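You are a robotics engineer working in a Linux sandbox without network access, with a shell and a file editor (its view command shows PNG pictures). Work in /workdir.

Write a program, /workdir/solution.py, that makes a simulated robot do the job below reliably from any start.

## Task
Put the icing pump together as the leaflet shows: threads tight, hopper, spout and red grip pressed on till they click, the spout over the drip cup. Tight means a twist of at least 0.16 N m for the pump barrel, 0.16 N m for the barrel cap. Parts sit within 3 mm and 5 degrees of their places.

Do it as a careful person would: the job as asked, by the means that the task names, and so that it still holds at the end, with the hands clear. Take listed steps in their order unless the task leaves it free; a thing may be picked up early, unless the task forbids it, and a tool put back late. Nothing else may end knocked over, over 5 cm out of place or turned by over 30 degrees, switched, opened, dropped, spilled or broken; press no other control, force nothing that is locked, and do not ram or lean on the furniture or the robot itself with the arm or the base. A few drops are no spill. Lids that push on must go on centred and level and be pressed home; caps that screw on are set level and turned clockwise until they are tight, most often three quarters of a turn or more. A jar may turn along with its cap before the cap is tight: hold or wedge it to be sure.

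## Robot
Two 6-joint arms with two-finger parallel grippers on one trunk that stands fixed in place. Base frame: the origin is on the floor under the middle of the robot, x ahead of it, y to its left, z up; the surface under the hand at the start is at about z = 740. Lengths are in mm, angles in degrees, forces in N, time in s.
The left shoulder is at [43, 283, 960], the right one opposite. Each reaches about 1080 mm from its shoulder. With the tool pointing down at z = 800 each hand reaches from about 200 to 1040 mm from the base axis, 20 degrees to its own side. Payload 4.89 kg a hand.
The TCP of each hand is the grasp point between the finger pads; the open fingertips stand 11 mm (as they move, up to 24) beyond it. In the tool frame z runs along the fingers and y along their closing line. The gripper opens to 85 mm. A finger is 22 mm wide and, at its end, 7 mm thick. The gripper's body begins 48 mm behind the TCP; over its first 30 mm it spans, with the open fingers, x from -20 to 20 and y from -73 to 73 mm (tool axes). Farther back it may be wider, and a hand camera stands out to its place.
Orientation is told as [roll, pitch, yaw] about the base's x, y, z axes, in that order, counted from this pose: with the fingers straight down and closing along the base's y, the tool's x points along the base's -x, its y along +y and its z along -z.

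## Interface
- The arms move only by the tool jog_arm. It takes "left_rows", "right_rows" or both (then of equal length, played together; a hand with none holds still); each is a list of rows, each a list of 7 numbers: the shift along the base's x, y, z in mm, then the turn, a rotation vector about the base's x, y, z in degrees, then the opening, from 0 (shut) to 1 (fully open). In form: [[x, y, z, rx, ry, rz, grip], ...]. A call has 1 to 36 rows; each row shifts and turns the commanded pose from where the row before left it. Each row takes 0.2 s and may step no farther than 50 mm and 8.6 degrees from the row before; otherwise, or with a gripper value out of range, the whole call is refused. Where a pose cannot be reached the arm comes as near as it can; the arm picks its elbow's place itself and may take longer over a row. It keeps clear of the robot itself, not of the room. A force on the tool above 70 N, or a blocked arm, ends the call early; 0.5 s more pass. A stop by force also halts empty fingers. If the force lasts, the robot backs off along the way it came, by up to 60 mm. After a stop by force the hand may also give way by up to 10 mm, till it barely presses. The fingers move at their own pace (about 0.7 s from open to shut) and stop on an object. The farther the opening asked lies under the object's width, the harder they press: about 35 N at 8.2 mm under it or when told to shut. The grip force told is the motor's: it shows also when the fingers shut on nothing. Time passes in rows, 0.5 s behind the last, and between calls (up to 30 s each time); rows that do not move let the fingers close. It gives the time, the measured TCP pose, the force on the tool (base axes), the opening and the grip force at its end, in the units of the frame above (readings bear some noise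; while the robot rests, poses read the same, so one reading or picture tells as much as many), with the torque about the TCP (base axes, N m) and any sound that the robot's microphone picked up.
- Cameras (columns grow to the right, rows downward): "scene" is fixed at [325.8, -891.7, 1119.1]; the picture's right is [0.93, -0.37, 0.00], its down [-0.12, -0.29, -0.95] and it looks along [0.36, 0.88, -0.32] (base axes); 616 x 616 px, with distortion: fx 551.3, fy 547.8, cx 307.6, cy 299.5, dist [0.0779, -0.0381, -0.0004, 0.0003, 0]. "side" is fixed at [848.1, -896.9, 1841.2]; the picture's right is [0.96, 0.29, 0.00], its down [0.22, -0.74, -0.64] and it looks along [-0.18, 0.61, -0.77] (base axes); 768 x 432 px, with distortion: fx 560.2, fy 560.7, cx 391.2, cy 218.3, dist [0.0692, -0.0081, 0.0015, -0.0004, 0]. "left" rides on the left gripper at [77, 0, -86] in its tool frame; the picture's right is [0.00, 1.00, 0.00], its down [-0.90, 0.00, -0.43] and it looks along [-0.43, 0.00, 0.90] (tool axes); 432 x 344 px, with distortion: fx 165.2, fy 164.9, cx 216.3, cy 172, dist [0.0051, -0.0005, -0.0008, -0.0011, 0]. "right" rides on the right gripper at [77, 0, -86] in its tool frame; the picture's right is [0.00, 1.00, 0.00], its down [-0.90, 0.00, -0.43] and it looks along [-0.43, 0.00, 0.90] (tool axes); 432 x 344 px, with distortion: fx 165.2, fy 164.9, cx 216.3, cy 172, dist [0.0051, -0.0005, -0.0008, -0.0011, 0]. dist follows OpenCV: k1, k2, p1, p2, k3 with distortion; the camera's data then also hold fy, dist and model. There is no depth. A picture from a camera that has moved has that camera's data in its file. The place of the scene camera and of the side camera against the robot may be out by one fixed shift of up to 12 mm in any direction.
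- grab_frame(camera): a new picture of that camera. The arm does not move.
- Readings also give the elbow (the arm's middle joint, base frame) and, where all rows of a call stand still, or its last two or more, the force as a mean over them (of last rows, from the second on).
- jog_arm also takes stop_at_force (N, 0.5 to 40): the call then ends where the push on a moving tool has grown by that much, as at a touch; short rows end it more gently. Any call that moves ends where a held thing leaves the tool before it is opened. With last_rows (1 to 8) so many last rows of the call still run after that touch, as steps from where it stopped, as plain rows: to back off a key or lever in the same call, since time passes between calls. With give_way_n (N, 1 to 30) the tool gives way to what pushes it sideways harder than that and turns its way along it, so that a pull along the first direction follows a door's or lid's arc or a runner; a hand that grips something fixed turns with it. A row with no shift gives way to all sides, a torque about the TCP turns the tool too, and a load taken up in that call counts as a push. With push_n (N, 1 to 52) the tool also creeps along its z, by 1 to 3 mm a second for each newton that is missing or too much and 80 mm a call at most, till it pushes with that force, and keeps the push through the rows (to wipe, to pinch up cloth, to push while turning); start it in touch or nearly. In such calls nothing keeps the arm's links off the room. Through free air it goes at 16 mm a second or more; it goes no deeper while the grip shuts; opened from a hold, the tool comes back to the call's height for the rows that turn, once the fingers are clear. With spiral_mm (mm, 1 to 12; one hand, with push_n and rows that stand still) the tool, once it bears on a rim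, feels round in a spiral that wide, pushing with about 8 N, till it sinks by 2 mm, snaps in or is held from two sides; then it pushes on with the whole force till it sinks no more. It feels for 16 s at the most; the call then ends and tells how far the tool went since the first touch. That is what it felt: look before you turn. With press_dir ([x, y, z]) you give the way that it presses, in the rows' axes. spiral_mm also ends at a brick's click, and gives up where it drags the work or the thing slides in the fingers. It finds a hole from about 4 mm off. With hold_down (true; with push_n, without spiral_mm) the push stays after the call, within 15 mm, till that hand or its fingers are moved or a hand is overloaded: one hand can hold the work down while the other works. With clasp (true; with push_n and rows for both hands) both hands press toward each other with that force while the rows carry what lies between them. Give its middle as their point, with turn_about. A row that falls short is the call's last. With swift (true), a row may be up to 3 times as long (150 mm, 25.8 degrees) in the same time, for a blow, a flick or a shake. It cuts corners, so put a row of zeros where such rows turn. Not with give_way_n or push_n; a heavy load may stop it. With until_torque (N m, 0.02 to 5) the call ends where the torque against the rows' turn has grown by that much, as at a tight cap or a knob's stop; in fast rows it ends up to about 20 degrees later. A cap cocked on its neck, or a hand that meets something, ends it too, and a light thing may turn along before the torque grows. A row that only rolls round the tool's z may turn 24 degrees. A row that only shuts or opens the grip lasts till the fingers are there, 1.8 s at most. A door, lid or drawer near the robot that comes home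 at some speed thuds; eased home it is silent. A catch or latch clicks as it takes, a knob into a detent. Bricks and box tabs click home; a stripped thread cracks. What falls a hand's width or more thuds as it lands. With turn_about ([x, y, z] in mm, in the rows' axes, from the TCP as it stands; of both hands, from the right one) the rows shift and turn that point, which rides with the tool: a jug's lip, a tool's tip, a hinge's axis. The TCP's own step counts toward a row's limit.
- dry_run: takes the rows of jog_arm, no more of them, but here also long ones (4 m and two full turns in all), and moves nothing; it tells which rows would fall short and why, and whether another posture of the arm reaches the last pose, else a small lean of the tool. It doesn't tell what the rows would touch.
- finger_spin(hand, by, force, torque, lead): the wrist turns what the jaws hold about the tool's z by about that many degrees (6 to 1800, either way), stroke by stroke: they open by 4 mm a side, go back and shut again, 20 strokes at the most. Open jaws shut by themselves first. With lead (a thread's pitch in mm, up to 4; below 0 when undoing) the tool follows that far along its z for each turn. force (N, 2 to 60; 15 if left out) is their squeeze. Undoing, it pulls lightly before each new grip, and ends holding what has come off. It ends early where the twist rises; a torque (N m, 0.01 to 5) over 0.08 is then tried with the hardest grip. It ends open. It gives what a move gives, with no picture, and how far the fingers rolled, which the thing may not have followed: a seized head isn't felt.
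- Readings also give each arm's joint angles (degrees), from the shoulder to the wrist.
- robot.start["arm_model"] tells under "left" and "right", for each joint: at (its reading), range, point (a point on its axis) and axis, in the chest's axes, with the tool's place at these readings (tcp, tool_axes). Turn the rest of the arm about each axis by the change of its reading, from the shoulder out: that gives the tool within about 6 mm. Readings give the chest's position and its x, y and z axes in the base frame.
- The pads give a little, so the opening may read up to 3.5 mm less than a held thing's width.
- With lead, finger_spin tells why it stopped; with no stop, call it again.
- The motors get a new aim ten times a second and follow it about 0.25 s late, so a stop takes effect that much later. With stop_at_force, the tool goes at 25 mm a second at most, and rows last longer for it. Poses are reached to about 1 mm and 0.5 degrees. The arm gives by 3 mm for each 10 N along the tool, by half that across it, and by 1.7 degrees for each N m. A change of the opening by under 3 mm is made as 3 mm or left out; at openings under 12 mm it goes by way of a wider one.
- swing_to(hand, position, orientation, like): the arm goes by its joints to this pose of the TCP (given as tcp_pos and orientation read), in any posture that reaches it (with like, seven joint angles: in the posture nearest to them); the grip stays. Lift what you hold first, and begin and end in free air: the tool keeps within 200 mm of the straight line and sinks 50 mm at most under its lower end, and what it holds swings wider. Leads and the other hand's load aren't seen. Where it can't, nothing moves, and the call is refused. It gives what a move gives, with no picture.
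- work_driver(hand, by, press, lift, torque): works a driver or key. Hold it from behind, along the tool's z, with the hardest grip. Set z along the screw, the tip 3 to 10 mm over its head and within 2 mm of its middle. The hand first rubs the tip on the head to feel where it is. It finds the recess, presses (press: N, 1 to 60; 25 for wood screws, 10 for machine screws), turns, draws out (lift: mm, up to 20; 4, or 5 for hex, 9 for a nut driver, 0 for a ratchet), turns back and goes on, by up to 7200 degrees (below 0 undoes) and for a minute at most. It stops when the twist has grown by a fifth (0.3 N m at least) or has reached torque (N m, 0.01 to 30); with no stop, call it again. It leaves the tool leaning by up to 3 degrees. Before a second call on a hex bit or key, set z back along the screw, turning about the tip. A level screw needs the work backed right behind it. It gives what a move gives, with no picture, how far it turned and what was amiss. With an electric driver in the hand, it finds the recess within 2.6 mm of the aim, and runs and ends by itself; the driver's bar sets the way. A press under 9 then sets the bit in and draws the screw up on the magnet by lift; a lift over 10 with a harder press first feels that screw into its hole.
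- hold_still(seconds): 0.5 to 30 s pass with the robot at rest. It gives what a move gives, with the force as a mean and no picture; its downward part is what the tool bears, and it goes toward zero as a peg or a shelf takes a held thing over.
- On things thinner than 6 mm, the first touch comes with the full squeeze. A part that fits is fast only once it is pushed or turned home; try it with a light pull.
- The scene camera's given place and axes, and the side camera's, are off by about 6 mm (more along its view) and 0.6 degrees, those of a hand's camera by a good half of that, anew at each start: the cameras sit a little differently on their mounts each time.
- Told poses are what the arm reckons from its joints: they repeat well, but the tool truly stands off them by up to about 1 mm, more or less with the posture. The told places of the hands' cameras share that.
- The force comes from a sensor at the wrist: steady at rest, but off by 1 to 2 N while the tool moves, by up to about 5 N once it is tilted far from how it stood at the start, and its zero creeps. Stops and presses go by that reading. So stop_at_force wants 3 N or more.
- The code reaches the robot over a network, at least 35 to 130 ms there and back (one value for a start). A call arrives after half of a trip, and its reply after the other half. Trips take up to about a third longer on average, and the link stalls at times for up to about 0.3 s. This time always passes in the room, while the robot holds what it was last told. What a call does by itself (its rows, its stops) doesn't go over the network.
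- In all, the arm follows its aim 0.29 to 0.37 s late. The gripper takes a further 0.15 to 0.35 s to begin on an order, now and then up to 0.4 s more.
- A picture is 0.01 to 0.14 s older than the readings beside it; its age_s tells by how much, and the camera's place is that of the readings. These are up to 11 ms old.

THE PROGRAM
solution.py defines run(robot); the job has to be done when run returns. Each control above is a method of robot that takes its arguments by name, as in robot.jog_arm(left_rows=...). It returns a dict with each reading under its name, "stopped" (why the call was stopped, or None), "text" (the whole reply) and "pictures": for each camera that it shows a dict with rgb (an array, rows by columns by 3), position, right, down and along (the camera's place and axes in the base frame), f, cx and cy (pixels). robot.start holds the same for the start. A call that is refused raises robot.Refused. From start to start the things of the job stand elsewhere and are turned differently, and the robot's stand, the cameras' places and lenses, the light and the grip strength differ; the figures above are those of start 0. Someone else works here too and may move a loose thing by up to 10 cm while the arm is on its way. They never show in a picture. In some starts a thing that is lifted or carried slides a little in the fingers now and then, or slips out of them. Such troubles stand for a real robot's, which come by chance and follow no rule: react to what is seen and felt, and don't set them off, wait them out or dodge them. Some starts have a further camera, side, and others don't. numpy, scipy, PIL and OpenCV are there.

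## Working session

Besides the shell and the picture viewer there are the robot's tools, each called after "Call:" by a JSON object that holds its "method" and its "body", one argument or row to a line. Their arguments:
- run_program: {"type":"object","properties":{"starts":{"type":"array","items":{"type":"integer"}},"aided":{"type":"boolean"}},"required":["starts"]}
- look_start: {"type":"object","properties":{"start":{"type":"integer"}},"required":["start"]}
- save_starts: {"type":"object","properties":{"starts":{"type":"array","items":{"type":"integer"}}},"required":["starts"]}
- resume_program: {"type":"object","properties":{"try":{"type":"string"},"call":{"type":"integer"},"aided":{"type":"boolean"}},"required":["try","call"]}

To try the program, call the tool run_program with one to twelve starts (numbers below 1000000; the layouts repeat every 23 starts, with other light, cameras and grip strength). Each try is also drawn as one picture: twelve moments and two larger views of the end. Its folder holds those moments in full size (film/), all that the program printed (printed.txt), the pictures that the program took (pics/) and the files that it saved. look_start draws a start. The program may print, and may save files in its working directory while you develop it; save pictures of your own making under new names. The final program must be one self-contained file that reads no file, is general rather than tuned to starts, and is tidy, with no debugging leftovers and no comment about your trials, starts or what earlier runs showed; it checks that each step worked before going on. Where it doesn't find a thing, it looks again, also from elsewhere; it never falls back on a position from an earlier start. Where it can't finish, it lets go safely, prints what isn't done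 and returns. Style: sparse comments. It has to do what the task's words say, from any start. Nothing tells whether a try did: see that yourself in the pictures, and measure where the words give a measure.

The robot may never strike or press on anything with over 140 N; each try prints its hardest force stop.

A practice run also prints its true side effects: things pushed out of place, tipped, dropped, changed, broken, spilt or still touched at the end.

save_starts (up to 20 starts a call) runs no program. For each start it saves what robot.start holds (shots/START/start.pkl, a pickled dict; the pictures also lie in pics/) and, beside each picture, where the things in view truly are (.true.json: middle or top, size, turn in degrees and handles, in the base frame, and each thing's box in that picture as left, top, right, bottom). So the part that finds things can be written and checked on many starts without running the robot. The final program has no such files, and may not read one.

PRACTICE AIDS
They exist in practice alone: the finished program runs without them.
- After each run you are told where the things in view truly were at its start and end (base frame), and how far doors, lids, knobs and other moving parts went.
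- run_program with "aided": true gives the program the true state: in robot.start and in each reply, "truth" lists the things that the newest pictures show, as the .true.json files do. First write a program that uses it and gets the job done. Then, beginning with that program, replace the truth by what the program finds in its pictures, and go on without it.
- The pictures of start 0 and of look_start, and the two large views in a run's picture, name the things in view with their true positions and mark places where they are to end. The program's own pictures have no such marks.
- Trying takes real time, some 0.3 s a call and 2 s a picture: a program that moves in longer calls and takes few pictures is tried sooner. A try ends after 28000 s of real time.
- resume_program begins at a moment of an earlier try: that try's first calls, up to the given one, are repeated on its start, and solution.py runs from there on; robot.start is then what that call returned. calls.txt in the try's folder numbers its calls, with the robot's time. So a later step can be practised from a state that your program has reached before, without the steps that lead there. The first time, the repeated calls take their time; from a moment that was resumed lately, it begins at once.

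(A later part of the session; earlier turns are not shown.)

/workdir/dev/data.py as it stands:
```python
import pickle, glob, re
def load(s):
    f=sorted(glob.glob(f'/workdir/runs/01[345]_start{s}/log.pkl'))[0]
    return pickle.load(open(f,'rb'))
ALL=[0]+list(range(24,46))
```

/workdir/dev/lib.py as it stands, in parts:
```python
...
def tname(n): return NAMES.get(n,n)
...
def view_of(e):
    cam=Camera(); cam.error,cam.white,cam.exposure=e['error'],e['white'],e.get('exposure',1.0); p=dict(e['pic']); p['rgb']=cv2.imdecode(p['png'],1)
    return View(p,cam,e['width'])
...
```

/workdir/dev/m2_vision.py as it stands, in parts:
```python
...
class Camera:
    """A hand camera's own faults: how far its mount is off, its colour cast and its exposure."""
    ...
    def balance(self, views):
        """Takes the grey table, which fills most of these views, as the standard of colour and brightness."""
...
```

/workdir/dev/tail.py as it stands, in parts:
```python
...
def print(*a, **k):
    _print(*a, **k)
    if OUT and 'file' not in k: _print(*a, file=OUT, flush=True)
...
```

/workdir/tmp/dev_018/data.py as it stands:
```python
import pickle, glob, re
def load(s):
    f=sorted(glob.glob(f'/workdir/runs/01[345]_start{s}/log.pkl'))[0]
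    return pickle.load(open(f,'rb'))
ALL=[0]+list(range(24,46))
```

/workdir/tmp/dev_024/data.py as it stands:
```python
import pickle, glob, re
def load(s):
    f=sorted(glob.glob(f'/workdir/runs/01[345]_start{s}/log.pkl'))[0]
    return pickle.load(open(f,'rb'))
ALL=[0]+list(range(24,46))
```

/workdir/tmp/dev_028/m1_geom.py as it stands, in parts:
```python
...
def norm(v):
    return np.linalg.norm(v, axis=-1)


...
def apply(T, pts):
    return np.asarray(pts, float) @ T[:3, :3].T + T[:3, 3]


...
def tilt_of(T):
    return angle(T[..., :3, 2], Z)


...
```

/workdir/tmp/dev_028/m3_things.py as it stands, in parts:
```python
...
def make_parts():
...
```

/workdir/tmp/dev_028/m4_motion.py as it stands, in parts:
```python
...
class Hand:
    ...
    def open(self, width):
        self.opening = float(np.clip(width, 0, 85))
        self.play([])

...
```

```bash
cd /workdir && grep -h " heard " runs/*/dbg.txt runs/*/printed.txt | sed 's/.* heard //' | sort | uniq -c; grep -h -B3 "heard" runs/0*/dbg.txt | grep -A3 -B3 "heard [^s]" | cut -c1-140 | head -50; grep -h " sits " runs/034*/dbg.txt | sed 's/.* sits //' | python -c "
import sys,re,collections
d=collections.defaultdict(list)
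for l in sys.stdin:
    m=re.match(r'(.*?) \[.*(True|False) (\S+) \[.*\] (\S+) (\S+)$',l.strip())
    d[m[1],m[2]].append((float(m[3]),float(m[4]),float(m[5])))
for k,v in sorted(d.items()): print(k,len(v),'support',sorted(a[0] for a in v)[:9],'off',sorted(a[1] for a in v)[-3:],'lean',sorted(a[2] for a in v)[-3:])
"; grep -c "EXTRA False" runs/034*/dbg.txt; cat dev/t_hold3.py
```

```text
      2 pop
    178 snap
     48 thud
      5 thud, thud
  [79 p36 215s] gripped 38.40 34.20
  [82 p36 220s] DROP barrel [ 518.  -191.6  822.9] t80 {err [136.  172.4  60.9] -12} 6
barrel: the barrel was dropped for the test
  [83 p36 222s] heard thud, thud
--
  [1015 p344 2515s] plan right [-11.40 [10 55 75 0 [90 -90] 0] 26 True 0.00 180.00 [559.69  44.02 791.31] 0.03]
  [1018 p345 2524s] pre-grasp spout [ 459.  -149.8  779.5] t0 {err [-0.   0.2  0.5] 0} 0.59 [-0.05 -0.05 -0.  ]
  [1021 p345 2530s] gripped 9.90 34.40
  [1024 p345 2536s] heard thud
--
  [1070 p358 2645s] hover base base [648.3  62.  780.4] t0 {err [0.3 1.  3.4] 0} 0.55 [0.19 0.3 ] 0.46
  [1070 p358 2645s] in hand spout [564.3  76.5 888.6] t0 {err [ 0.3  0.5 -0.4] -1} 0.29 0.33 [0.03 0.06 0.29] [ 0.02 -0.13  0.01] 0.50
--
  [1162 p381 2864s] plan left [-10.40 [19.60 13 30 0 None 0] 35.60 True 0.00 180.00 [720.41  20.7  880.01] 0.03]
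  [1165 p382 2870s] pre-grasp lid [540.4 405.7 765. ] t0 {err [ 0.4 -0.3  0. ] 0} 0.46 [-0.04  0.34  0.  ]
  [1168 p382 2876s] gripped 19.50 35.00
  [1171 p382 2882s] heard thud
--
  [80 p36 218s] gripped 40.10 44.30
  [83 p36 223s] DROP barrel [ 670.5 -446.   817.2] t78 {err [-59.5 112.   55.2] -14} 2
barrel: the barrel was dropped for the test
  [84 p36 225s] heard thud
--
  [394 p171 979s] plan left [-3.70 [12 15 38 0 None 0] 28 True 0.00 180.00 [ 720.58 -101.5   789.99] 0.02]
  [397 p172 988s] pre-grasp outlet valve [807.6 273.8 768.9] t0 {err [ 0.6 -0.2 -0.1] 0} 0.46 [ 0.24 -0.23 -0.  ]
  [400 p172 994s] gripped 12.00 44.90
  [403 p172 999s] heard thud
--
  [596 p241 1445s] plan right [12.10 [35.80 0 44 0 None 0] 51.80 False 60.00 147.23 [ 433.38 -259.7   740.  ] 0.00]
  [600 p242 1460s] pre-grasp spout [ 888.8 -426.4  756.3] t90 {err [-0.2 -0.4 -0.7] -0} 0.57 [-0.5  -0.13 -0.32]
  [603 p242 1467s] gripped 35.10 44.50
  [606 p242 1474s] heard thud, thud
--
  [652 p255 1592s] hover base base [693.7 -16.6 780.4] t0 {err [-0.3 -0.6  3.4] 0} 0.67 [ 0.04 -0.54] 0.70
  [652 p255 1592s] in hand spout [ 686.8 -100.1  889.9] t1 {err [-1.2 -0.1 -0.1] 1} 0.41 0.45 [-0.04 -0.06 -0.52] [-0.   -0.82  0.01] 1.15
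--
  [73 p35 199s] plan right [-0.40 [40 17 75 0 None 0] 56 False 50.00 138.01 [ 480.   -139.19  740.  ] 0.00]
  [76 p36 208s] pre-grasp barrel [ 811.3 -172.6  771.3] t92 {err [ 0.3  0.4 -0.7] 0} 0.47 [ 0.06 -0.15 -0.44]
  [79 p36 214s] gripped 39.90 34.80
  [82 p36 221s] heard thud
--
  [146 p52 448s] plan right [-7.60 [7.80 17 99 0 None 0] 23.80 True 0.00 180.00 [597.93  27.66 800.  ] 0.01]
  [149 p53 455s] pre-grasp piston [ 643.7 -255.4  799.8] t0 {err [-0.3 -0.4 -0.2] 0} 0.44 [-0.04 -0.11 -0.  ]
  [152 p53 462s] gripped 8.10 34.80
  [155 p53 468s] heard thud
--
  [602 p164 2213s] hover base base [612.1  56.  780.4] t0 {err [-0.9  0.   3.4] 0} 0.54 [-0.24  0.39] 0.67
  [602 p164 2213s] in hand spout [528.3  72.3 889.8] t1 {err [-0.7  0.3 -0.2] 1} 0.45 0.47 [ 0.12  0.01 -0.11] [ 0.02 -0.58  0.02] 1.07
--
  [145 p52 459s] plan right [-7.60 [7.80 17 99 0 None 0] 23.80 True 0.00 180.00 [637.84 -27.2  800.  ] 0.02]
('barrel', 'True') 9 support [0.43, 0.49, 0.5, 0.51, 0.51, 0.55, 0.56, 0.57, 0.63] off [0.25, 0.3, 0.33] lean [0.19, 0.25, 0.32]
('cap', 'True') 9 support [0.63, 0.65, 0.7, 0.71, 0.71, 0.72, 0.73, 0.75, 0.76] off [0.29, 0.3, 0.51] lean [0.46, 0.95, 1.03]
('collar', 'False') 9 support [0.46, 0.48, 0.5, 0.51, 0.55, 0.58, 0.59, 0.6, 0.6] off [1.28, 1.48, 1.64] lean [0.46, 0.5, 0.58]
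('collar', 'True') 9 support [0.55, 0.56, 0.57, 0.62, 0.62, 0.67, 0.67, 0.69, 0.74] off [1.0, 1.02, 1.37] lean [2.58, 3.54, 6.23]
('cup', 'False') 9 support [0.49, 0.52, 0.56, 0.58, 0.68, 0.7, 0.71, 0.72, 0.74] off [0.68, 0.71, 0.81] lean [1.04, 1.07, 1.23]
('cup', 'True') 9 support [0.62, 0.72, 0.73, 0.77, 0.77, 0.78, 0.79, 0.79, 0.8] off [1.0, 1.02, 1.09] lean [0.51, 0.56, 0.67]
('grip', 'True') 9 support [0.6, 0.61, 0.61, 0.62, 0.64, 0.65, 0.68, 0.7, 0.7] off [0.63, 0.77, 0.82] lean [1.61, 2.63, 3.18]
('hopper', 'True') 9 support [0.36, 0.45, 0.49, 0.51, 0.52, 0.53, 0.55, 0.55, 0.6] off [0.62, 0.64, 0.8] lean [0.53, 0.61, 0.77]
('inlet valve', 'False') 9 support [0.27, 0.29, 0.35, 0.35, 0.36, 0.39, 0.39, 0.4, 0.43] off [1.46, 2.05, 2.22] lean [0.31, 0.49, 0.56]
('inlet valve', 'True') 9 support [0.31, 0.44, 0.44, 0.45, 0.47, 0.48, 0.52, 0.59, 0.59] off [0.98, 1.0, 1.03] lean [1.3, 1.31, 1.32]
('lid', 'False') 9 support [0.37, 0.48, 0.5, 0.52, 0.53, 0.53, 0.55, 0.56, 0.62] off [0.97, 1.61, 2.06] lean [0.76, 0.79, 0.84]
('lid', 'True') 9 support [0.5, 0.52, 0.53, 0.55, 0.6, 0.61, 0.62, 0.63, 0.65] off [0.92, 0.94, 1.41] lean [0.86, 1.12, 1.44]
('outlet valve', 'False') 9 support [0.23, 0.23, 0.31, 0.33, 0.36, 0.36, 0.39, 0.4, 0.43] off [1.04, 1.09, 1.1] lean [0.27, 0.32, 0.42]
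('outlet valve', 'True') 9 support [0.29, 0.37, 0.4, 0.41, 0.43, 0.47, 0.48, 0.48, 0.49] off [1.1, 1.24, 3.27] lean [2.1, 2.6, 5.01]
('piston', 'False') 9 support [0.09, 0.17, 0.18, 0.23, 0.25, 0.26, 0.27, 0.3, 0.42] off [1.18, 1.37, 1.43] lean [0.99, 1.0, 1.08]
('piston', 'True') 11 support [0.32, 0.38, 0.39, 0.42, 0.43, 0.43, 0.45, 0.45, 0.46] off [1.18, 1.27, 1.54] lean [0.6, 0.61, 0.63]
('ring', 'False') 9 support [0.53, 0.57, 0.59, 0.59, 0.6, 0.63, 0.63, 0.64, 0.68] off [1.23, 1.54, 1.56] lean [0.8, 0.81, 1.09]
('ring', 'True') 9 support [0.57, 0.63, 0.69, 0.7, 0.72, 0.73, 0.73, 0.74, 0.75] off [1.05, 1.2, 1.45] lean [1.64, 1.9, 1.97]
('spout', 'True') 9 support [0.46, 0.47, 0.48, 0.55, 0.57, 0.57, 0.57, 0.58, 0.63] off [0.66, 0.68, 0.99] lean [0.68, 0.73, 1.11]
runs/034_start13/dbg.txt:0
runs/034_start14/dbg.txt:0
runs/034_start2/dbg.txt:0
runs/034_start418/dbg.txt:0
runs/034_start511/dbg.txt:0
runs/034_start544/dbg.txt:0
runs/034_start562/dbg.txt:1
runs/034_start573/dbg.txt:0
runs/034_start594/dbg.txt:1
exec(open('/workdir/dev/lib.py').read())
import types
P=make_parts(); D=pickle.load(open('/workdir/tmp/inhand.pkl','rb')); half=int(sys.argv[1]); R=[]
def dbg(*a): pass
def cen(n,T): return apply(T,[0,-32.5,39.5] if n=='spout' else P[n].shape.centre)
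for d in D[half::2]:
    h=types.SimpleNamespace(held=P[d['name']],pose=d['tool'],hold=d['hold'],width=d['width']); t=d['truth']; A=d['tool'][:3,:3]
    Bench.check_hold(None,h,view_of(d)); out=[d['tool']@d['hold'],d['tool']@h.hold]
    R.append(dict(run=d['run'],n=d['n'],k=d['k'],name=d['name'],err=[(cen(d['name'],U)-t['centre'])@A for U in out],tilt=[tilt_of(U) for U in out],tt=t['tilt'],tooltilt=180-tilt_of(d['tool']),acc=h.hold is not d['hold']))
pickle.dump(R,open('/workdir/tmp/holdb%d.pkl'%half,'wb'))
```

```bash
cd /workdir && grep -B12 -A6 "heard pop" $(grep -l "heard pop" runs/*/dbg.txt runs/*/printed.txt | grep -v 034_start594) | cut -c1-170; grep -l "heard pop" runs/*/dbg.txt runs/*/printed.txt; grep -n "inhand.pkl" dev/*.py | cut -c1-120; ls -la tmp/inhand.pkl; cat dev/t_hold2.py | head -30
```

```text
  [497 p158 1376s] plan left [-10.40 [19.60 13 30 0 None 0] 35.60 True 0.00 180.00 [583.57 115.14 880.01] 0.01]
  [500 p159 1382s] pre-grasp lid [523.7 380.8 755. ] t0 {err [-0.3 -1.2 -0. ] 0} 0.45 [-0.42 -0.47 -0.  ]
  [503 p159 1388s] gripped 19.70 32.60
  [505 p159 1392s] stopped stopped in row 5 (left hand): the held thing left the tool; the commanded pose is now the measured one
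lid: the lid slipped out
  [513 p162 1408s] track lid [525.  382.6 755. ] t0 {err [-0.  -0.4 -0. ] 0} [0.09 0.59 0.26 0.24 0.13 0.13] True
  [513 p162 1408s] plan left [-10.40 [19.60 13 30 0 None 0] 35.60 True 0.00 180.00 [583.57 115.14 880.01] 0.01]
  [516 p163 1417s] pre-grasp lid [524.7 382.7 755. ] t0 {err [-0.3 -0.3 -0. ] 0} 0.59 [-0.29  0.14 -0.  ]
  [519 p163 1423s] gripped 19.70 32.60
  [522 p164 1432s] hover base base [661.2  85.9 780.4] t0 {err [-0.8 -1.1  3.4] 0} 0.55 [-0.57  0.2 ] 0.90
  [522 p164 1432s] in hand lid [584.5 114.3 924.3] t1 {err [-0.5 -0.7  0.3] 1} 0.54 0.55 [ 0.33 -0.05 -0.18] [ 0.01  1.15 -0.  ] 1.11
  [524 p164 1436s] down 5.59 [ 0.64 -0.3 ]
  [525 p164 1445s] heard pop
  [525 p164 1445s] stopped stopped in row 3 (left hand): it sank and bears again, or is held from two sides; the commanded pose is now the measured one
  [527 p164 1448s] SPIRAL -0.70 [-1.33  1.11]
  [530 p165 1451s] sits lid [582.7 115.4 895.3] t0 {err [-0.3 -0.6  0.3] 0} False 0.55 [-0.96  0.25  0.3 ] 0.95 0.33
  [537 p168 1466s] sits lid [582.2 115.5 895.3] t1 {err [-0.8 -0.5  0.3] 1} True 0.53 [-1.12  0.14  0.27] 1.41 1.12
  [537 p168 1466s] EXTRA True
The pump is assembled. cpu 185
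runs/034_start2/dbg.txt
runs/034_start594/dbg.txt
dev/t_hold2.py:3:P=make_parts(); D=pickle.load(open('/workdir/tmp/inhand.pkl','rb')); half=int(sys.argv[1]); R=[]
dev/t_hold3.py:3:P=make_parts(); D=pickle.load(open('/workdir/tmp/inhand.pkl','rb')); half=int(sys.argv[1]); R=[]
-rw-r--r-- 1 agent agent 152886073 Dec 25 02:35 tmp/inhand.pkl
exec(open('/workdir/dev/lib.py').read())
import collections
P=make_parts(); D=pickle.load(open('/workdir/tmp/inhand.pkl','rb')); half=int(sys.argv[1]); R=[]
def cen(n,T): return apply(T,[0,-32.5,39.5] if n=='spout' else P[n].shape.centre)
def old(S,v,part,tool,hold,width):
    T=tool@hold; ray=(apply(T,part.shape.centre)-v.eye)@tool[:3,:3]; axes=tool[:3,:3]@swing(Z,unit(ray*[1,0,1]))
    return max((S.fit(part,T,(4,.05,.5,.05,2,.05),(3,2,1.5,1.5),s,axes) for s in(0,10)),key=lambda U:S.support(part,U))
def new(S,v,part,tool,hold,width,slack=(1,.05,6,.05,3,.05)):
    down=unit(-tool[2,:3]*[1,0,1]); axes=tool[:3,:3]@swing(Z,down); pad=pose(Z*(fingertip(width)-10))
    moves=grid(np.arange(-60,61,5),np.arange(-4,28,1.5))
    poses=np.array([tool@pad@pose(rot=turn(Y*a))@pose(down*by)@inverse(pad)@hold for a,by in moves])
    rot,middle=poses[:,:3,:3],carry(poses,part.shape.centre[None])[:,0]
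    order=np.argsort(-S.rate(part,rot,middle)/(1+(moves[:,0]/100)**2))
    starts=[tool@hold]+list(poses[order[distinct(rot[order],middle[order],part,4,4)]])
    fits=[S.fit(part,T,slack,(3,2,1.5,1.5),0,axes) for T in starts]
    return fits
for d in D[half::2]:
    part=P[d['name']]; v=view_of(d); S=Sight([v]); T=d['tool']@d['hold']; a=(S,v,part,d['tool'],d['hold'],d['width']); t=d['truth']; A=d['tool'][:3,:3]
    out=[T,old(*a)]+new(*a)
    R.append(dict(run=d['run'],n=d['n'],k=d['k'],name=d['name'],err=[(cen(d['name'],U)-t['centre'])@A for U in out],tilt=[tilt_of(U) for U in out],tt=t['tilt'],sup=[S.support(part,U) for U in out],
      moved=[norm(apply(U,part.shape.hull)-apply(T,part.shape.hull)).max() for U in out],len=[len(part.shape.outline(apply(inverse(U),v.eye),2)[0]) for U in out],tooltilt=180-tilt_of(d['tool'])))
pickle.dump(R,open('/workdir/tmp/hold%d.pkl'%half,'wb'))
```

```bash
cd /workdir && for f in runs/*/dbg.txt; do awk -v f=$f '/===== /{p=$NF} /SPIRAL/{c[p]++} END{for(k in c) print k}' $f; done | sort | uniq -c; cat > dev/t_hold4.py <<'E'
from lib import *
import glob
P=make_parts(); D=[]
def cen(n,T): return apply(T,[0,-32.5,39.5] if n=='spout' else P[n].shape.centre)
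for f in sorted(glob.glob('/workdir/runs/0*/log.pkl')):
    r=f.split('/')[3]
    if r[:3] not in ('017','019','023','024','027','034'): continue
    d=pickle.load(open(f,'rb')); k=0; cams={}
    pics=[e for e in d['log'] if e['kind']=='pic']
    for s in('right','left'):
        cams[s]=Camera(); V=[view_of(e) for e in pics[:16] if e['side']==s]
        if V: cams[s].balance(V)
    for e in pics:
        if e['held'] and e['truth']:
            t=[t for t in e['truth'] if t['name']==tname(e['held'])]
            if t:
                t=t[0]; T=e['tool']@e['hold']; dv=(t['centre']-cen(e['held'],T))@e['tool'][:3,:3]; k+=1
                if norm(dv)>3 or k%5==0:
                    e=dict(e,run=r,name=e['held'],truth=t,white=cams[e['side']].white,exposure=cams[e['side']].exposure); D.append(e)
                    if norm(dv)>3: print(r,e['n'],e['held'],dv.round(1),'tilt %.0f -> %.0f'%(tilt_of(T),t['tilt']),'tool lean %.0f'%(180-tilt_of(e['tool'])))
pickle.dump(D,open('/workdir/tmp/inhand2.pkl','wb')); print(len(D))
E
cd dev && python t_hold4.py
```

```text
      2 cap
     18 grip
      5 hopper
      7 lid
      3 piston
      4 ring
     10 spout
      3 valve
019_start48 37 barrel [-24.2   0.2  -3.5] tilt 0 -> 0 tool lean 60
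019_start52 124 lid [ 1.3 -0.5 -3. ] tilt 30 -> 31 tool lean 30
019_start52 125 lid [ 1.4 -0.3 -3.1] tilt 30 -> 31 tool lean 30
019_start53 74 grip [-0.5  0.1  3.1] tilt 0 -> 0 tool lean 0
019_start53 127 lid [-0.1  0.5 -4.5] tilt 0 -> 0 tool lean 0
024_start235 42 barrel [18.4 -0.4  3.5] tilt 0 -> 42 tool lean 0
024_start235 126 spout [ -6.9 -20.4  -1.8] tilt 0 -> 28 tool lean 0
024_start235 127 spout [ -5.4 -25.2  -4.9] tilt 0 -> 33 tool lean 0
024_start235 128 spout [ -4.3 -26.7  -5.1] tilt 0 -> 34 tool lean 0
024_start235 129 spout [ -1.5 -28.1  -0.7] tilt 0 -> 33 tool lean 0
024_start235 137 spout [-4.6  0.8  5.4] tilt 0 -> 0 tool lean 45
024_start240 64 grip [0.3 0.1 4. ] tilt 0 -> 0 tool lean 0
024_start240 73 inlet valve [ 0.9 -0.6  4.6] tilt 0 -> 0 tool lean 0
024_start240 74 inlet valve [-4.4 -0.3  0.9] tilt 0 -> 9 tool lean 2
024_start240 75 inlet valve [-9.5  0.2 -4.7] tilt 0 -> 1 tool lean 1
024_start240 105 spout [2.3 0.4 3. ] tilt 0 -> 1 tool lean 60
024_start244 47 piston [1.1 0.2 4.6] tilt 0 -> 0 tool lean 0
024_start244 48 piston [0.7 0.7 3.5] tilt 0 -> 0 tool lean 0
024_start244 107 spout [-15.4   0.2  -0.3] tilt 0 -> 1 tool lean 60
024_start244 125 spout [-3.3  1.1  1.8] tilt 0 -> 0 tool lean 45
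024_start244 130 spout [2.  0.5 4.3] tilt 0 -> 3 tool lean 0
024_start245 37 barrel [2.  0.8 2.5] tilt 10 -> 12 tool lean 60
024_start245 65 collar [ 3.1  0.1 -1.3] tilt 30 -> 34 tool lean 50
024_start245 124 hopper [ 0.6 -1.3 10.8] tilt 0 -> 1 tool lean 0
024_start245 125 hopper [-3.  -0.4  8.7] tilt 0 -> 5 tool lean 0
024_start245 126 hopper [-2.2  0.   6.2] tilt 0 -> 2 tool lean 3
024_start245 127 hopper [-1.6 -0.5  6.4] tilt 0 -> 1 tool lean 3
024_start249 88 ring [-1.1 -0.2 -9.4] tilt 0 -> 20 tool lean 0
024_start249 112 spout [-1.6 -1.   2.4] tilt 0 -> 0 tool lean 45
027_start278 118 spout [-2.1 -0.9  3.2] tilt 0 -> 3 tool lean 55
027_start278 132 hopper [ 2.1 -0.8  8.8] tilt 30 -> 29 tool lean 30
027_start278 133 hopper [ 2.1 -0.9  8. ] tilt 30 -> 29 tool lean 30
027_start278 134 hopper [ 2.6 -0.9  9. ] tilt 30 -> 29 tool lean 30
027_start278 135 hopper [ 2.2 -0.9  8.3] tilt 0 -> 2 tool lean 0
027_start283 47 piston [ 0.1 -0.   3.2] tilt 0 -> 0 tool lean 0
027_start283 105 spout [-1.   0.1  3.5] tilt 0 -> 2 tool lean 0
027_start283 106 spout [0.7 0.2 3.2] tilt 0 -> 1 tool lean 0
027_start294 107 spout [ 6.1 -0.4 10.1] tilt 0 -> 2 tool lean 60
027_start296 116 spout [2.2 0.  3.5] tilt 90 -> 98 tool lean 16
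034_start511 42 barrel [-16.8   0.3  10.1] tilt 0 -> 0 tool lean 0
034_start511 43 barrel [-17.   -0.3   9.4] tilt 1 -> 1 tool lean 13
034_start511 64 piston [3.1 0.3 9. ] tilt 0 -> 12 tool lean 0
034_start511 65 piston [-4.4 -0.   1.6] tilt 0 -> 4 tool lean 8
034_start544 154 hopper [1.8 0.5 4.2] tilt 0 -> 0 tool lean 0
034_start562 50 piston [0.8 0.3 4. ] tilt 0 -> 0 tool lean 0
034_start562 131 spout [ 1.3 -0.6  4.4] tilt 0 -> 3 tool lean 0
034_start594 141 spout [0.  0.1 3.3] tilt 90 -> 92 tool lean 11
034_start594 170 lid [2.2 0.  7.5] tilt 0 -> 4 tool lean 0
034_start594 171 lid [-0.9  0.4  3.2] tilt 0 -> 1 tool lean 6
181
```

```bash
cd /workdir; ls dev runs; wc -l dev/m*.py; cat dev/m4_motion.py
```

```text
dev:
base0.py
build.py
collect.py
data.py
fitdims.py
lib.py
m1_geom.py
m2_vision.py
m3_things.py
m4_motion.py
m5_job.py
mont.py
motion0.py
par.sh
rect.py
t_418.py
t_bal.py
t_base.py
t_cal.py
t_collar.py
t_dbg.py
t_dims.py
t_drops.py
t_end.py
t_fing.py
t_fix.py
t_grip.py
t_hold.py
t_hold2.py
t_hold3.py
t_hold4.py
t_lid.py
t_light.py
t_light2.py
t_map.py
t_mem.py
t_parts.py
t_pert.py
t_plan.py
t_rest.py
t_show.py
t_show2.py
t_spout.py
t_track.py
tail.py
tail_barrel.py
tail_sits.py

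runs:
003_start1
004_start7
005_start22
006_start22
009_start17
009_start40
009_start45
010_start40
011_start40
011_start45
012_start40
013_start0
014_start24
014_start25
014_start26
014_start27
014_start28
014_start29
014_start30
014_start31
014_start32
014_start33
014_start34
015_start35
015_start36
015_start37
015_start38
015_start39
015_start40
015_start41
015_start42
015_start43
015_start44
015_start45
016_start0
016_start24
016_start25
017_start17
017_start26
017_start27
017_start28
017_start30
017_start32
017_start34
017_start36
017_start41
017_start43
017_start44
017_start45
018_start0
018_start24
018_start29
018_start31
018_start33
018_start35
018_start37
018_start38
018_start39
018_start41
018_start42
018_start44
019_start48
019_start49
019_start50
019_start51
019_start52
019_start53
019_start54
019_start55
019_start56
019_start57
019_start58
019_start59
020_start49
021_start49
022_start49
023_start26
023_start27
023_start28
023_start29
023_start30
023_start32
023_start33
023_start35
023_start36
024_start230
024_start231
024_start235
024_start239
024_start240
024_start242
024_start244
024_start245
024_start246
024_start249
025_start235
026_start235
027_start278
027_start279
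027_start280
027_start283
027_start287
027_start293
027_start294
027_start296
027_start297
027_start298
028_start414
028_start415
028_start416
028_start417
028_start418
028_start419
028_start420
028_start421
034_start13
034_start14
034_start2
034_start418
034_start511
034_start544
034_start562
034_start573
034_start594
  208 dev/m1_geom.py
  397 dev/m2_vision.py
  187 dev/m3_things.py
  323 dev/m4_motion.py
  536 dev/m5_job.py
   18 dev/mont.py
   52 dev/motion0.py
 1721 total


# ---------------------------------------------------------------- moving

PITCH = 2.0
SKIM = 10  # a load travels this far over what is below it
SAFE = TABLE + 120  # an empty hand travels above all loose parts


class Trouble(Exception):
    """A step went wrong in a way that another look and another try may put right."""


class Room:
    """What a hand must keep clear of."""

    def __init__(self, things, floor, wall):
        self.floor, self.wall = floor, wall
        self.points = np.vstack([np.zeros((1, 3))] + [apply(t.pose, t.shape.skin) for t in things])
        self.tree = cKDTree(self.points)

    def arm(self, chain, poses, balls=BODY):
        """For a stack of tool poses: joint angles, the room to the arm's limits and the gap round its wrist and these balls."""
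        q, slack, wrist = chain.solve(poses)
        centres = np.concatenate([carry(poses, balls[:, :3]), wrist], 1)
        gap = np.minimum(self.tree.query(centres, distance_upper_bound=110)[0], centres[..., 2] - self.floor(centres, 10))
        gap = np.minimum(gap, self.wall - centres[..., 0]) - np.r_[balls[:, 3], [62] * wrist.shape[1]]
        return q, slack, gap.min(1)

    def over(self, chain, poses, balls, need, low):
        """These poses, raised on gentle slopes till the balls pass everything by need; if low, also sunk where they can be."""
        lowest = (carry(poses, balls[:, :3])[..., 2] - balls[:, 3]).min(1)
        lifts = (TABLE + 16 if low else SAFE) - lowest[:, None] + np.arange(0, 260, 5.5)
        tried = np.repeat(poses, lifts.shape[1], 0)
        tried[:, 2, 3] += lifts.ravel()
        blocked = self.arm(chain, tried, balls)[2].reshape(lifts.shape) < need - 0.1
        lifts = np.where(blocked, lifts + 5.5, lifts[:, :1]).max(1) - (need - SKIM) * low
        if low:  # a load that has slid down to the floor must still clear what comes next
            lifts += np.minimum(np.maximum(np.diff(lowest + lifts, prepend=lowest[0]), 0).cumsum(), SKIM)
        kept = [0, -1] if low else slice(None)
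        lifts[kept] = np.maximum(lifts[kept], 0)
        steps, poses = np.arange(len(poses)), poses.copy()
        poses[:, 2, 3] = (poses[:, 2, 3] + lifts - 20 * abs(steps - steps[:, None])).max(1)
        return list(poses)

    def strain(self, chain, *stacks):
        """How awkward it is to take up these poses one after the other; infinite where it cannot be done."""
        worst = 0
        for poses in stacks:
            _, slack, gap = self.arm(chain, poses)
            cost = 0.3 * short_of(slack, 25) + 0.5 * short_of(gap, 30)
            worst = np.maximum(worst, np.where((slack > 4) & (gap > 5), cost, np.inf))
        return worst

    def fingers(self, poses, width):
        """How near the fingers come to anything at any of these poses."""
        near = self.points[self.tree.query_ball_point(poses[0][:3, 3], 160)]
        return min(finger_distance(apply(inverse(T), near), width) for T in poses)


class Rig:
    """The robot, its newest readings and what it has heard."""

    def __init__(self, robot):
        self.robot, self.now, self.snaps = robot, robot.start, 0

    def call(self, control, **args):
        try:
            reply = getattr(self.robot, control)(**args)
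        except self.robot.Refused as refusal:
            raise Trouble(f"{control} was refused: {refusal}") from refusal
        self.now = {**self.now, **reply}
        self.snaps += any(word in str(reply.get("heard")) for word in ("snap", "click"))
        return reply


class Hand:
    """One arm with its gripper and camera. held is the thing in it, and hold that thing's pose in the tool's frame."""

    def __init__(self, rig, side):
        self.rig, self.side, self.sign = rig, side, 1 if side == "left" else -1
        self.chain = Chain(rig.now["arm_model"][side], np.array(rig.now["chest position"]))
        self.camera, self.aim, self.opening = Camera(), self.pose, 85.0
        self.held = self.hold = self.gripped = None

    @property
    def pose(self):
        now = self.rig.now
        rot = Rotation.from_euler("xyz", now[f"{self.side}_orientation"], degrees=True).as_matrix()
        return pose(now[f"{self.side}_tcp_pos"], rot @ DOWN)

    @property
    def width(self):
        return self.rig.now[f"{self.side}_width"]

    def distance(self, points):
        return norm((points - self.chain.points[0])[..., :2])

    def view(self):
        picture = self.rig.call("grab_frame", camera=self.side)["pictures"][self.side]
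        return View(picture, self.camera, self.width, [apply(self.hold, self.held.shape.hull)] if self.held else [])

    def play(self, path, still=1, **options):
        """Moves through these poses and tells why it stopped early, if it did."""
        rows, stopped = [], None
        for A, B in zip([self.aim] + path, path):
            rows.append([*(B[:3, 3] - A[:3, 3]), *turn_of(B[:3, :3] @ A[:3, :3].T), self.opening / 85])
        rows = np.array(rows + [[0] * 6 + [self.opening / 85]] * still).tolist()
        while rows and not stopped:
            stopped = self.rig.call("jog_arm", **{f"{self.side}_rows": rows[:36]}, **options)["stopped"]
            rows = rows[36:]
        end = path[-1] if path else self.aim
        astray = stopped or "push_n" in options or norm(self.pose[:3, 3] - end[:3, 3]) > 1.5
        self.aim = self.pose if astray else blend(end, self.pose, 0.4 * bool(path))
        if self.held and ("left the tool" in (stopped or "") or self.width < self.gripped - 2.5):
            self.held.pose, name, self.held = self.pose @ self.hold, self.held.name, None
            raise Trouble(f"the {name} slipped out")
        return stopped

    def line(self, A, B, step):
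        """Poses from A to B. Wide turns go by the joints, so that none runs into its limit."""
        qa, qb = self.chain.solve([A, B])[0]
        n = int(np.ceil(max(norm(B[:3, 3] - A[:3, 3]) / step, 1)))
        while True:
            shares = np.arange(1, n + 1) / n
            path = [blend(A, B, share) for share in shares]
            if abs(qb - qa)[3:].max() > 45:
                for T, rot in zip(path[:-1], self.chain.forward(qa + np.outer(shares, qb - qa))):
                    T[:3, :3] = rot
            widest = max(norm(turn_of(b[:3, :3] @ a[:3, :3].T)) for a, b in zip([A] + path, path))
            if widest <= 8:
                return path
            n = max(n + 1, int(n * widest / 8))

    def go(self, B, step=25, path=None):
        """Goes to B through free air."""
        path = path or self.line(self.aim, B, step)
        for _ in range(3):
            stopped = self.play(path)
            if stopped and "left the tool" not in stopped:
                raise Trouble(f"the {self.side} hand was stopped: {stopped}")
            if not stopped and norm(self.pose[:3, 3] - B[:3, 3]) < 2 and angle(self.pose[:3, 0], B[:3, 0]) < 2:
                return
            nearest = np.argmin([norm(T - self.aim).sum() for T in path])
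            path = self.line(self.aim, path[nearest], step) + path[nearest + 1:]
        raise Trouble(f"the {self.side} hand did not get where it was sent")

    def feel(self, B, force=5, step=2):
        """Creeps towards B and tells whether it touched something on the way."""
        stopped = self.play(self.line(self.aim, B, step), stop_at_force=force)
        return self.feel(B, force, step) if "left the tool" in (stopped or "") else bool(stopped)

    def route(self, A, B, room):
        """A path over all that is in the way, if there is one. A load goes slowly and low, where it has not far to fall."""
        balls = np.vstack([BODY, finger_balls(self.width), finger_balls(self.opening)])
        if self.held:
            skin = self.held.shape.skin
            balls = np.vstack([balls, np.pad(apply(self.hold, skin[::len(skin) // 220 + 1]), ((0, 0), (0, 1)))])
        ends, step = np.array([A, B]), 15 if self.held else 25
        inward = unit((self.chain.points[0] - ends[:, :3, 3]) * [1, 1, 0])
        least = np.minimum(room.arm(self.chain, ends, balls)[2], 8) - 3
        for need, pull in grid([16, 10], [0, 50, 110, 200]):
            a, b = (shifted(T, pull * way) for T, way in zip(ends, inward))
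            over = room.over(self.chain, np.array([a] + self.line(a, b, step)), balls, need, low=bool(self.held))
            legs = [self.line(A, over[0], step), over[1:], self.line(over[-1], B, step)]
            q, slack, gap = room.arm(self.chain, np.array(sum(legs, [A])), balls)
            enough = np.repeat([least[0], 6, least[1]], [len(leg) for leg in legs])
            if slack[1:].min() > 0 and (gap[1:] > enough).all() and abs(np.diff(q, axis=0)).max() < 40:
                return sum(legs, [])

    def travel(self, B, room, via=None):
        legs = [None] if via is None else [self.route(self.aim, via, room), self.route(via, B, room)]
        path = sum(legs, []) if all(legs) else self.route(self.aim, B, room)
        if not path:
            raise Trouble(f"the {self.side} hand has no clear way")
        self.go(B, path=path)

    def open(self, width):
        self.opening = float(np.clip(width, 0, 85))
        self.play([])

    def spin(self, by, torque):
        reply = self.rig.call("finger_spin", hand=self.side, by=by, force=20, torque=torque, lead=PITCH if by > 0 else -PITCH)
        self.aim, self.opening = self.pose, min(self.width, 85.0)
        return reply

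    def let_go(self, width):
        """Opens, leaving what it held where it is, and backs away along the fingers."""
        if self.held:
            self.held.pose, self.held = self.pose @ self.hold, None
        self.open(width)
        self.go(backed(self.aim, 50), step=12)


def view_pose(target, yaw, distance, lean):
    """The tool's pose from which its camera shows the target well clear of the fingers."""
    rot = turn(Z * yaw) @ turn(-Y * lean) @ DOWN
    return pose(target - rot @ (np.array([-0.14, 0, 0.99]) * distance + MOUNT[:3, 3]), rot)


def view_poses(hand, room, target, count=3, distance=200):
    """Poses that show the target from sides as far apart as the arm and the room allow."""
    ways = grid(range(0, 360, 20), distance + np.array([0, 40, 80]), [0, 15, 30])
    poses = np.array([view_pose(target, *way) for way in ways])
    q, slack, gap = room.arm(hand.chain, poses, np.vstack([BODY, finger_balls(85)]))
    sides = unit(carry(poses, MOUNT[None, :3, 3])[:, 0] - target)
    hidden = room.tree.query(target + sides[:, None] * np.arange(60, 200, 12)[:, None])[0].min(1) < 14
    cost = (ways[:, 1] - distance) / 8 + abs(ways[:, 2] - 15) / 4 + 0.3 * short_of(slack, 20) + 25 * hidden
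    cost[(slack < 4) | (gap < (75 if hand.held else 30))] = np.inf
    taken = []
    for _ in range(count):
        apart = np.min([angle(sides, sides[i]) for i in taken], 0) if taken else abs(q[:, 5]) / 20
        taken.append(np.argmin(cost - np.minimum(apart, 40)))
    now = hand.chain.solve(hand.aim)[0][0, 5]
    taken = sorted({i for i in taken if np.isfinite(cost[i])}, key=lambda i: q[i, 5] * -np.sign(now))
    return poses[taken]


# ---------------------------------------------------------------- choosing a grasp

# tool: the tool's pose in the part's frame; goal: where the part is to go; seats: whether that is its seat
Grasp = namedtuple("Grasp", "cost tool hold opening goal seats")
TIP_CORNERS = grid([-11, 11], [-1, 1], [0, -8])


def from_above(hold, tips):
    return pose([0, hold.offset, tips + fingertip(hold.width)], DOWN)


@lru_cache(maxsize=None)
def pad_places(hold, pitch):
    """Tool poses that meet the hold at this pitch to the part's axis, and how much of it each has well within the pads."""
    rot, band = turn(Y * pitch) @ DOWN, np.outer(np.arange(hold.low + 0.5, hold.high), Z) + Y * hold.offset
    step = 1.0 if len(band) < 17 else 2.0
    tips = grid(np.arange(-16, 17, step), [hold.offset], np.arange(hold.low - 12, hold.high + 12, step))
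    x, _, z = ((band - tips[:, None]) @ rot).transpose(2, 0, 1)
    weight = np.clip(np.minimum(np.minimum(11 - abs(x), -z), 32 + z) / 6, 0, 1)
    cover = weight.sum(1)
    merit = 3 * np.sqrt(np.minimum(cover, 20)) - (abs(x * weight).sum(1) + abs((z + 11) * weight).sum(1)) / (cover + 0.1) / 4
    poses = np.tile(pose(rot=rot), (len(tips), 1, 1))
    poses[:, :3, 3] = tips - rot[:, 2] * fingertip(hold.width)
    return poses[cover > 2.5], merit[cover > 2.5]


def tip_corners(width, opening):
    return np.vstack([TIP_CORNERS * [1, w / 2 + out, 1] + Z * fingertip(w) for w in (width, opening) for out in (0, 7)])


def candidates(part, floor, rests):
    """Grasps that keep off the floor, where the part lies and at each rest; without rests, the grasps that fit it."""
    found, up = [], part.pose[2, :3]
    for hold in HOLDS[part.name][:None if rests else 1]:
        corners = tip_corners(hold.width, hold.width + 12)
        for pitch in range(-180, 180, 5) if rests else [0]:
            poses, merits = pad_places(hold, pitch)
            if not rests:
                poses = np.array([from_above(hold, SEATS[part.name].tips + higher) for higher in (0, 1, 2, 3.5)])
                merits = 12 - np.arange(len(poses))
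            for side in hold.sides or heading(up) + np.arange(0, 360, 15) if len(poses) else ():
                here = part.pose @ spin(side)
                rot = (here @ poses[0])[:3, :3]
                if rot[2, 2] > -0.48 or abs(rot[2, 1]) > 0.45:
                    continue
                gap = floor.gap(carry(here @ poses, corners), 3)
                cost = (angle(rot[:, 2], -Z) / 25) ** 2 + 40 * rot[2, 1] ** 2 - merits + short_of(gap, 4) * bool(rests)
                for rest in rests or [None]:
                    lower, extra = gap, 0
                    if rests:
                        rest = rest @ spin(-side * part.round)
                        there = rest @ spin(side) @ poses
                        if there[0, 2, 2] > -0.48 or abs(there[0, 2, 1]) > 0.3:
                            continue
                        lower = np.minimum(gap, carry(there, corners)[..., 2].min(1))
                        extra = (angle(there[0, :3, 2], -Z) / 25) ** 2 + short_of(lower, 4) + min(tilt_of(rest), 40) / 3
                    total = np.where(lower > 1.2, cost + extra, np.inf)
                    order = np.argsort(total)[:np.isfinite(total).sum()]
                    order = order[np.unique(poses[order, 2, 3] // (6 if rests else 0.5), return_index=True)[1]]
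                    found += [(total[i], spin(side) @ poses[i], hold, rest) for i in order]
    return found


def best_place(hand, room, goals, tool, width, costs=0, lift=50):
    """Of these poses for a part that is held with this tool pose, the one that is easiest to reach, and its cost."""
    poses = goals @ tool
    strain = costs + room.strain(hand.chain, poses, backed(poses, 50), shifted(poses, Z * lift))
    best = np.inf, None
    for i in np.argsort(strain)[:24]:
        if strain[i] < best[0]:
            gap = room.fingers([poses[i], backed(poses[i], 15), backed(poses[i], 35), shifted(poses[i], Z * 20)], width)
            cost = strain[i] + short_of(gap, 12)
            if gap > 2 and cost < best[0]:
                best = cost, goals[i]
    return best


def plan_grasp(hand, part, room, rests, places, lift=50):
    """The best way to take the part and put it down again. places(rest) gives poses that it may go to, and their costs."""
    found = candidates(part, room.floor, rests)
    if not found:
        return None
    poses = part.pose @ np.array([f[1] for f in found])
    costs = np.array([f[0] for f in found]) + room.strain(hand.chain, poses, backed(poses, 50), shifted(poses, Z * 45))
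    own, best, tried = part.shape.skin, None, 0
    for i in np.argsort(costs):
        if not np.isfinite(costs[i]) or tried > 40 or best and costs[i] >= best.cost:
            break
        _, tool, hold, rest = found[i]
        mine, way_in = apply(inverse(tool), own), [poses[i], backed(poses[i], 15), backed(poses[i], 35)]
        if finger_distance(mine, hold.width + 3) < 0.5:
            continue
        gaps = []
        for opening in (hold.width + 16, hold.width + 9):
            to_own = min(finger_distance(mine + Z * back, opening) for back in (0, 12, 24))
            gaps.append((min(room.fingers(way_in, opening), to_own + 5 if to_own > 1.5 else 0), opening))
        gap, opening = max(gaps)
        cost = costs[i] + short_of(gap, 12)
        if gap > 2.5 and not (best and cost >= best.cost):
            tried += 1
            goals, extra = places(rest)
            more, goal = best_place(hand, room, goals, tool, hold.width + 10, extra, lift)
            if goal is not None and not (best and cost + more >= best.cost):
                best = Grasp(cost + more, tool, hold, opening, goal, not rests)
    return best
```

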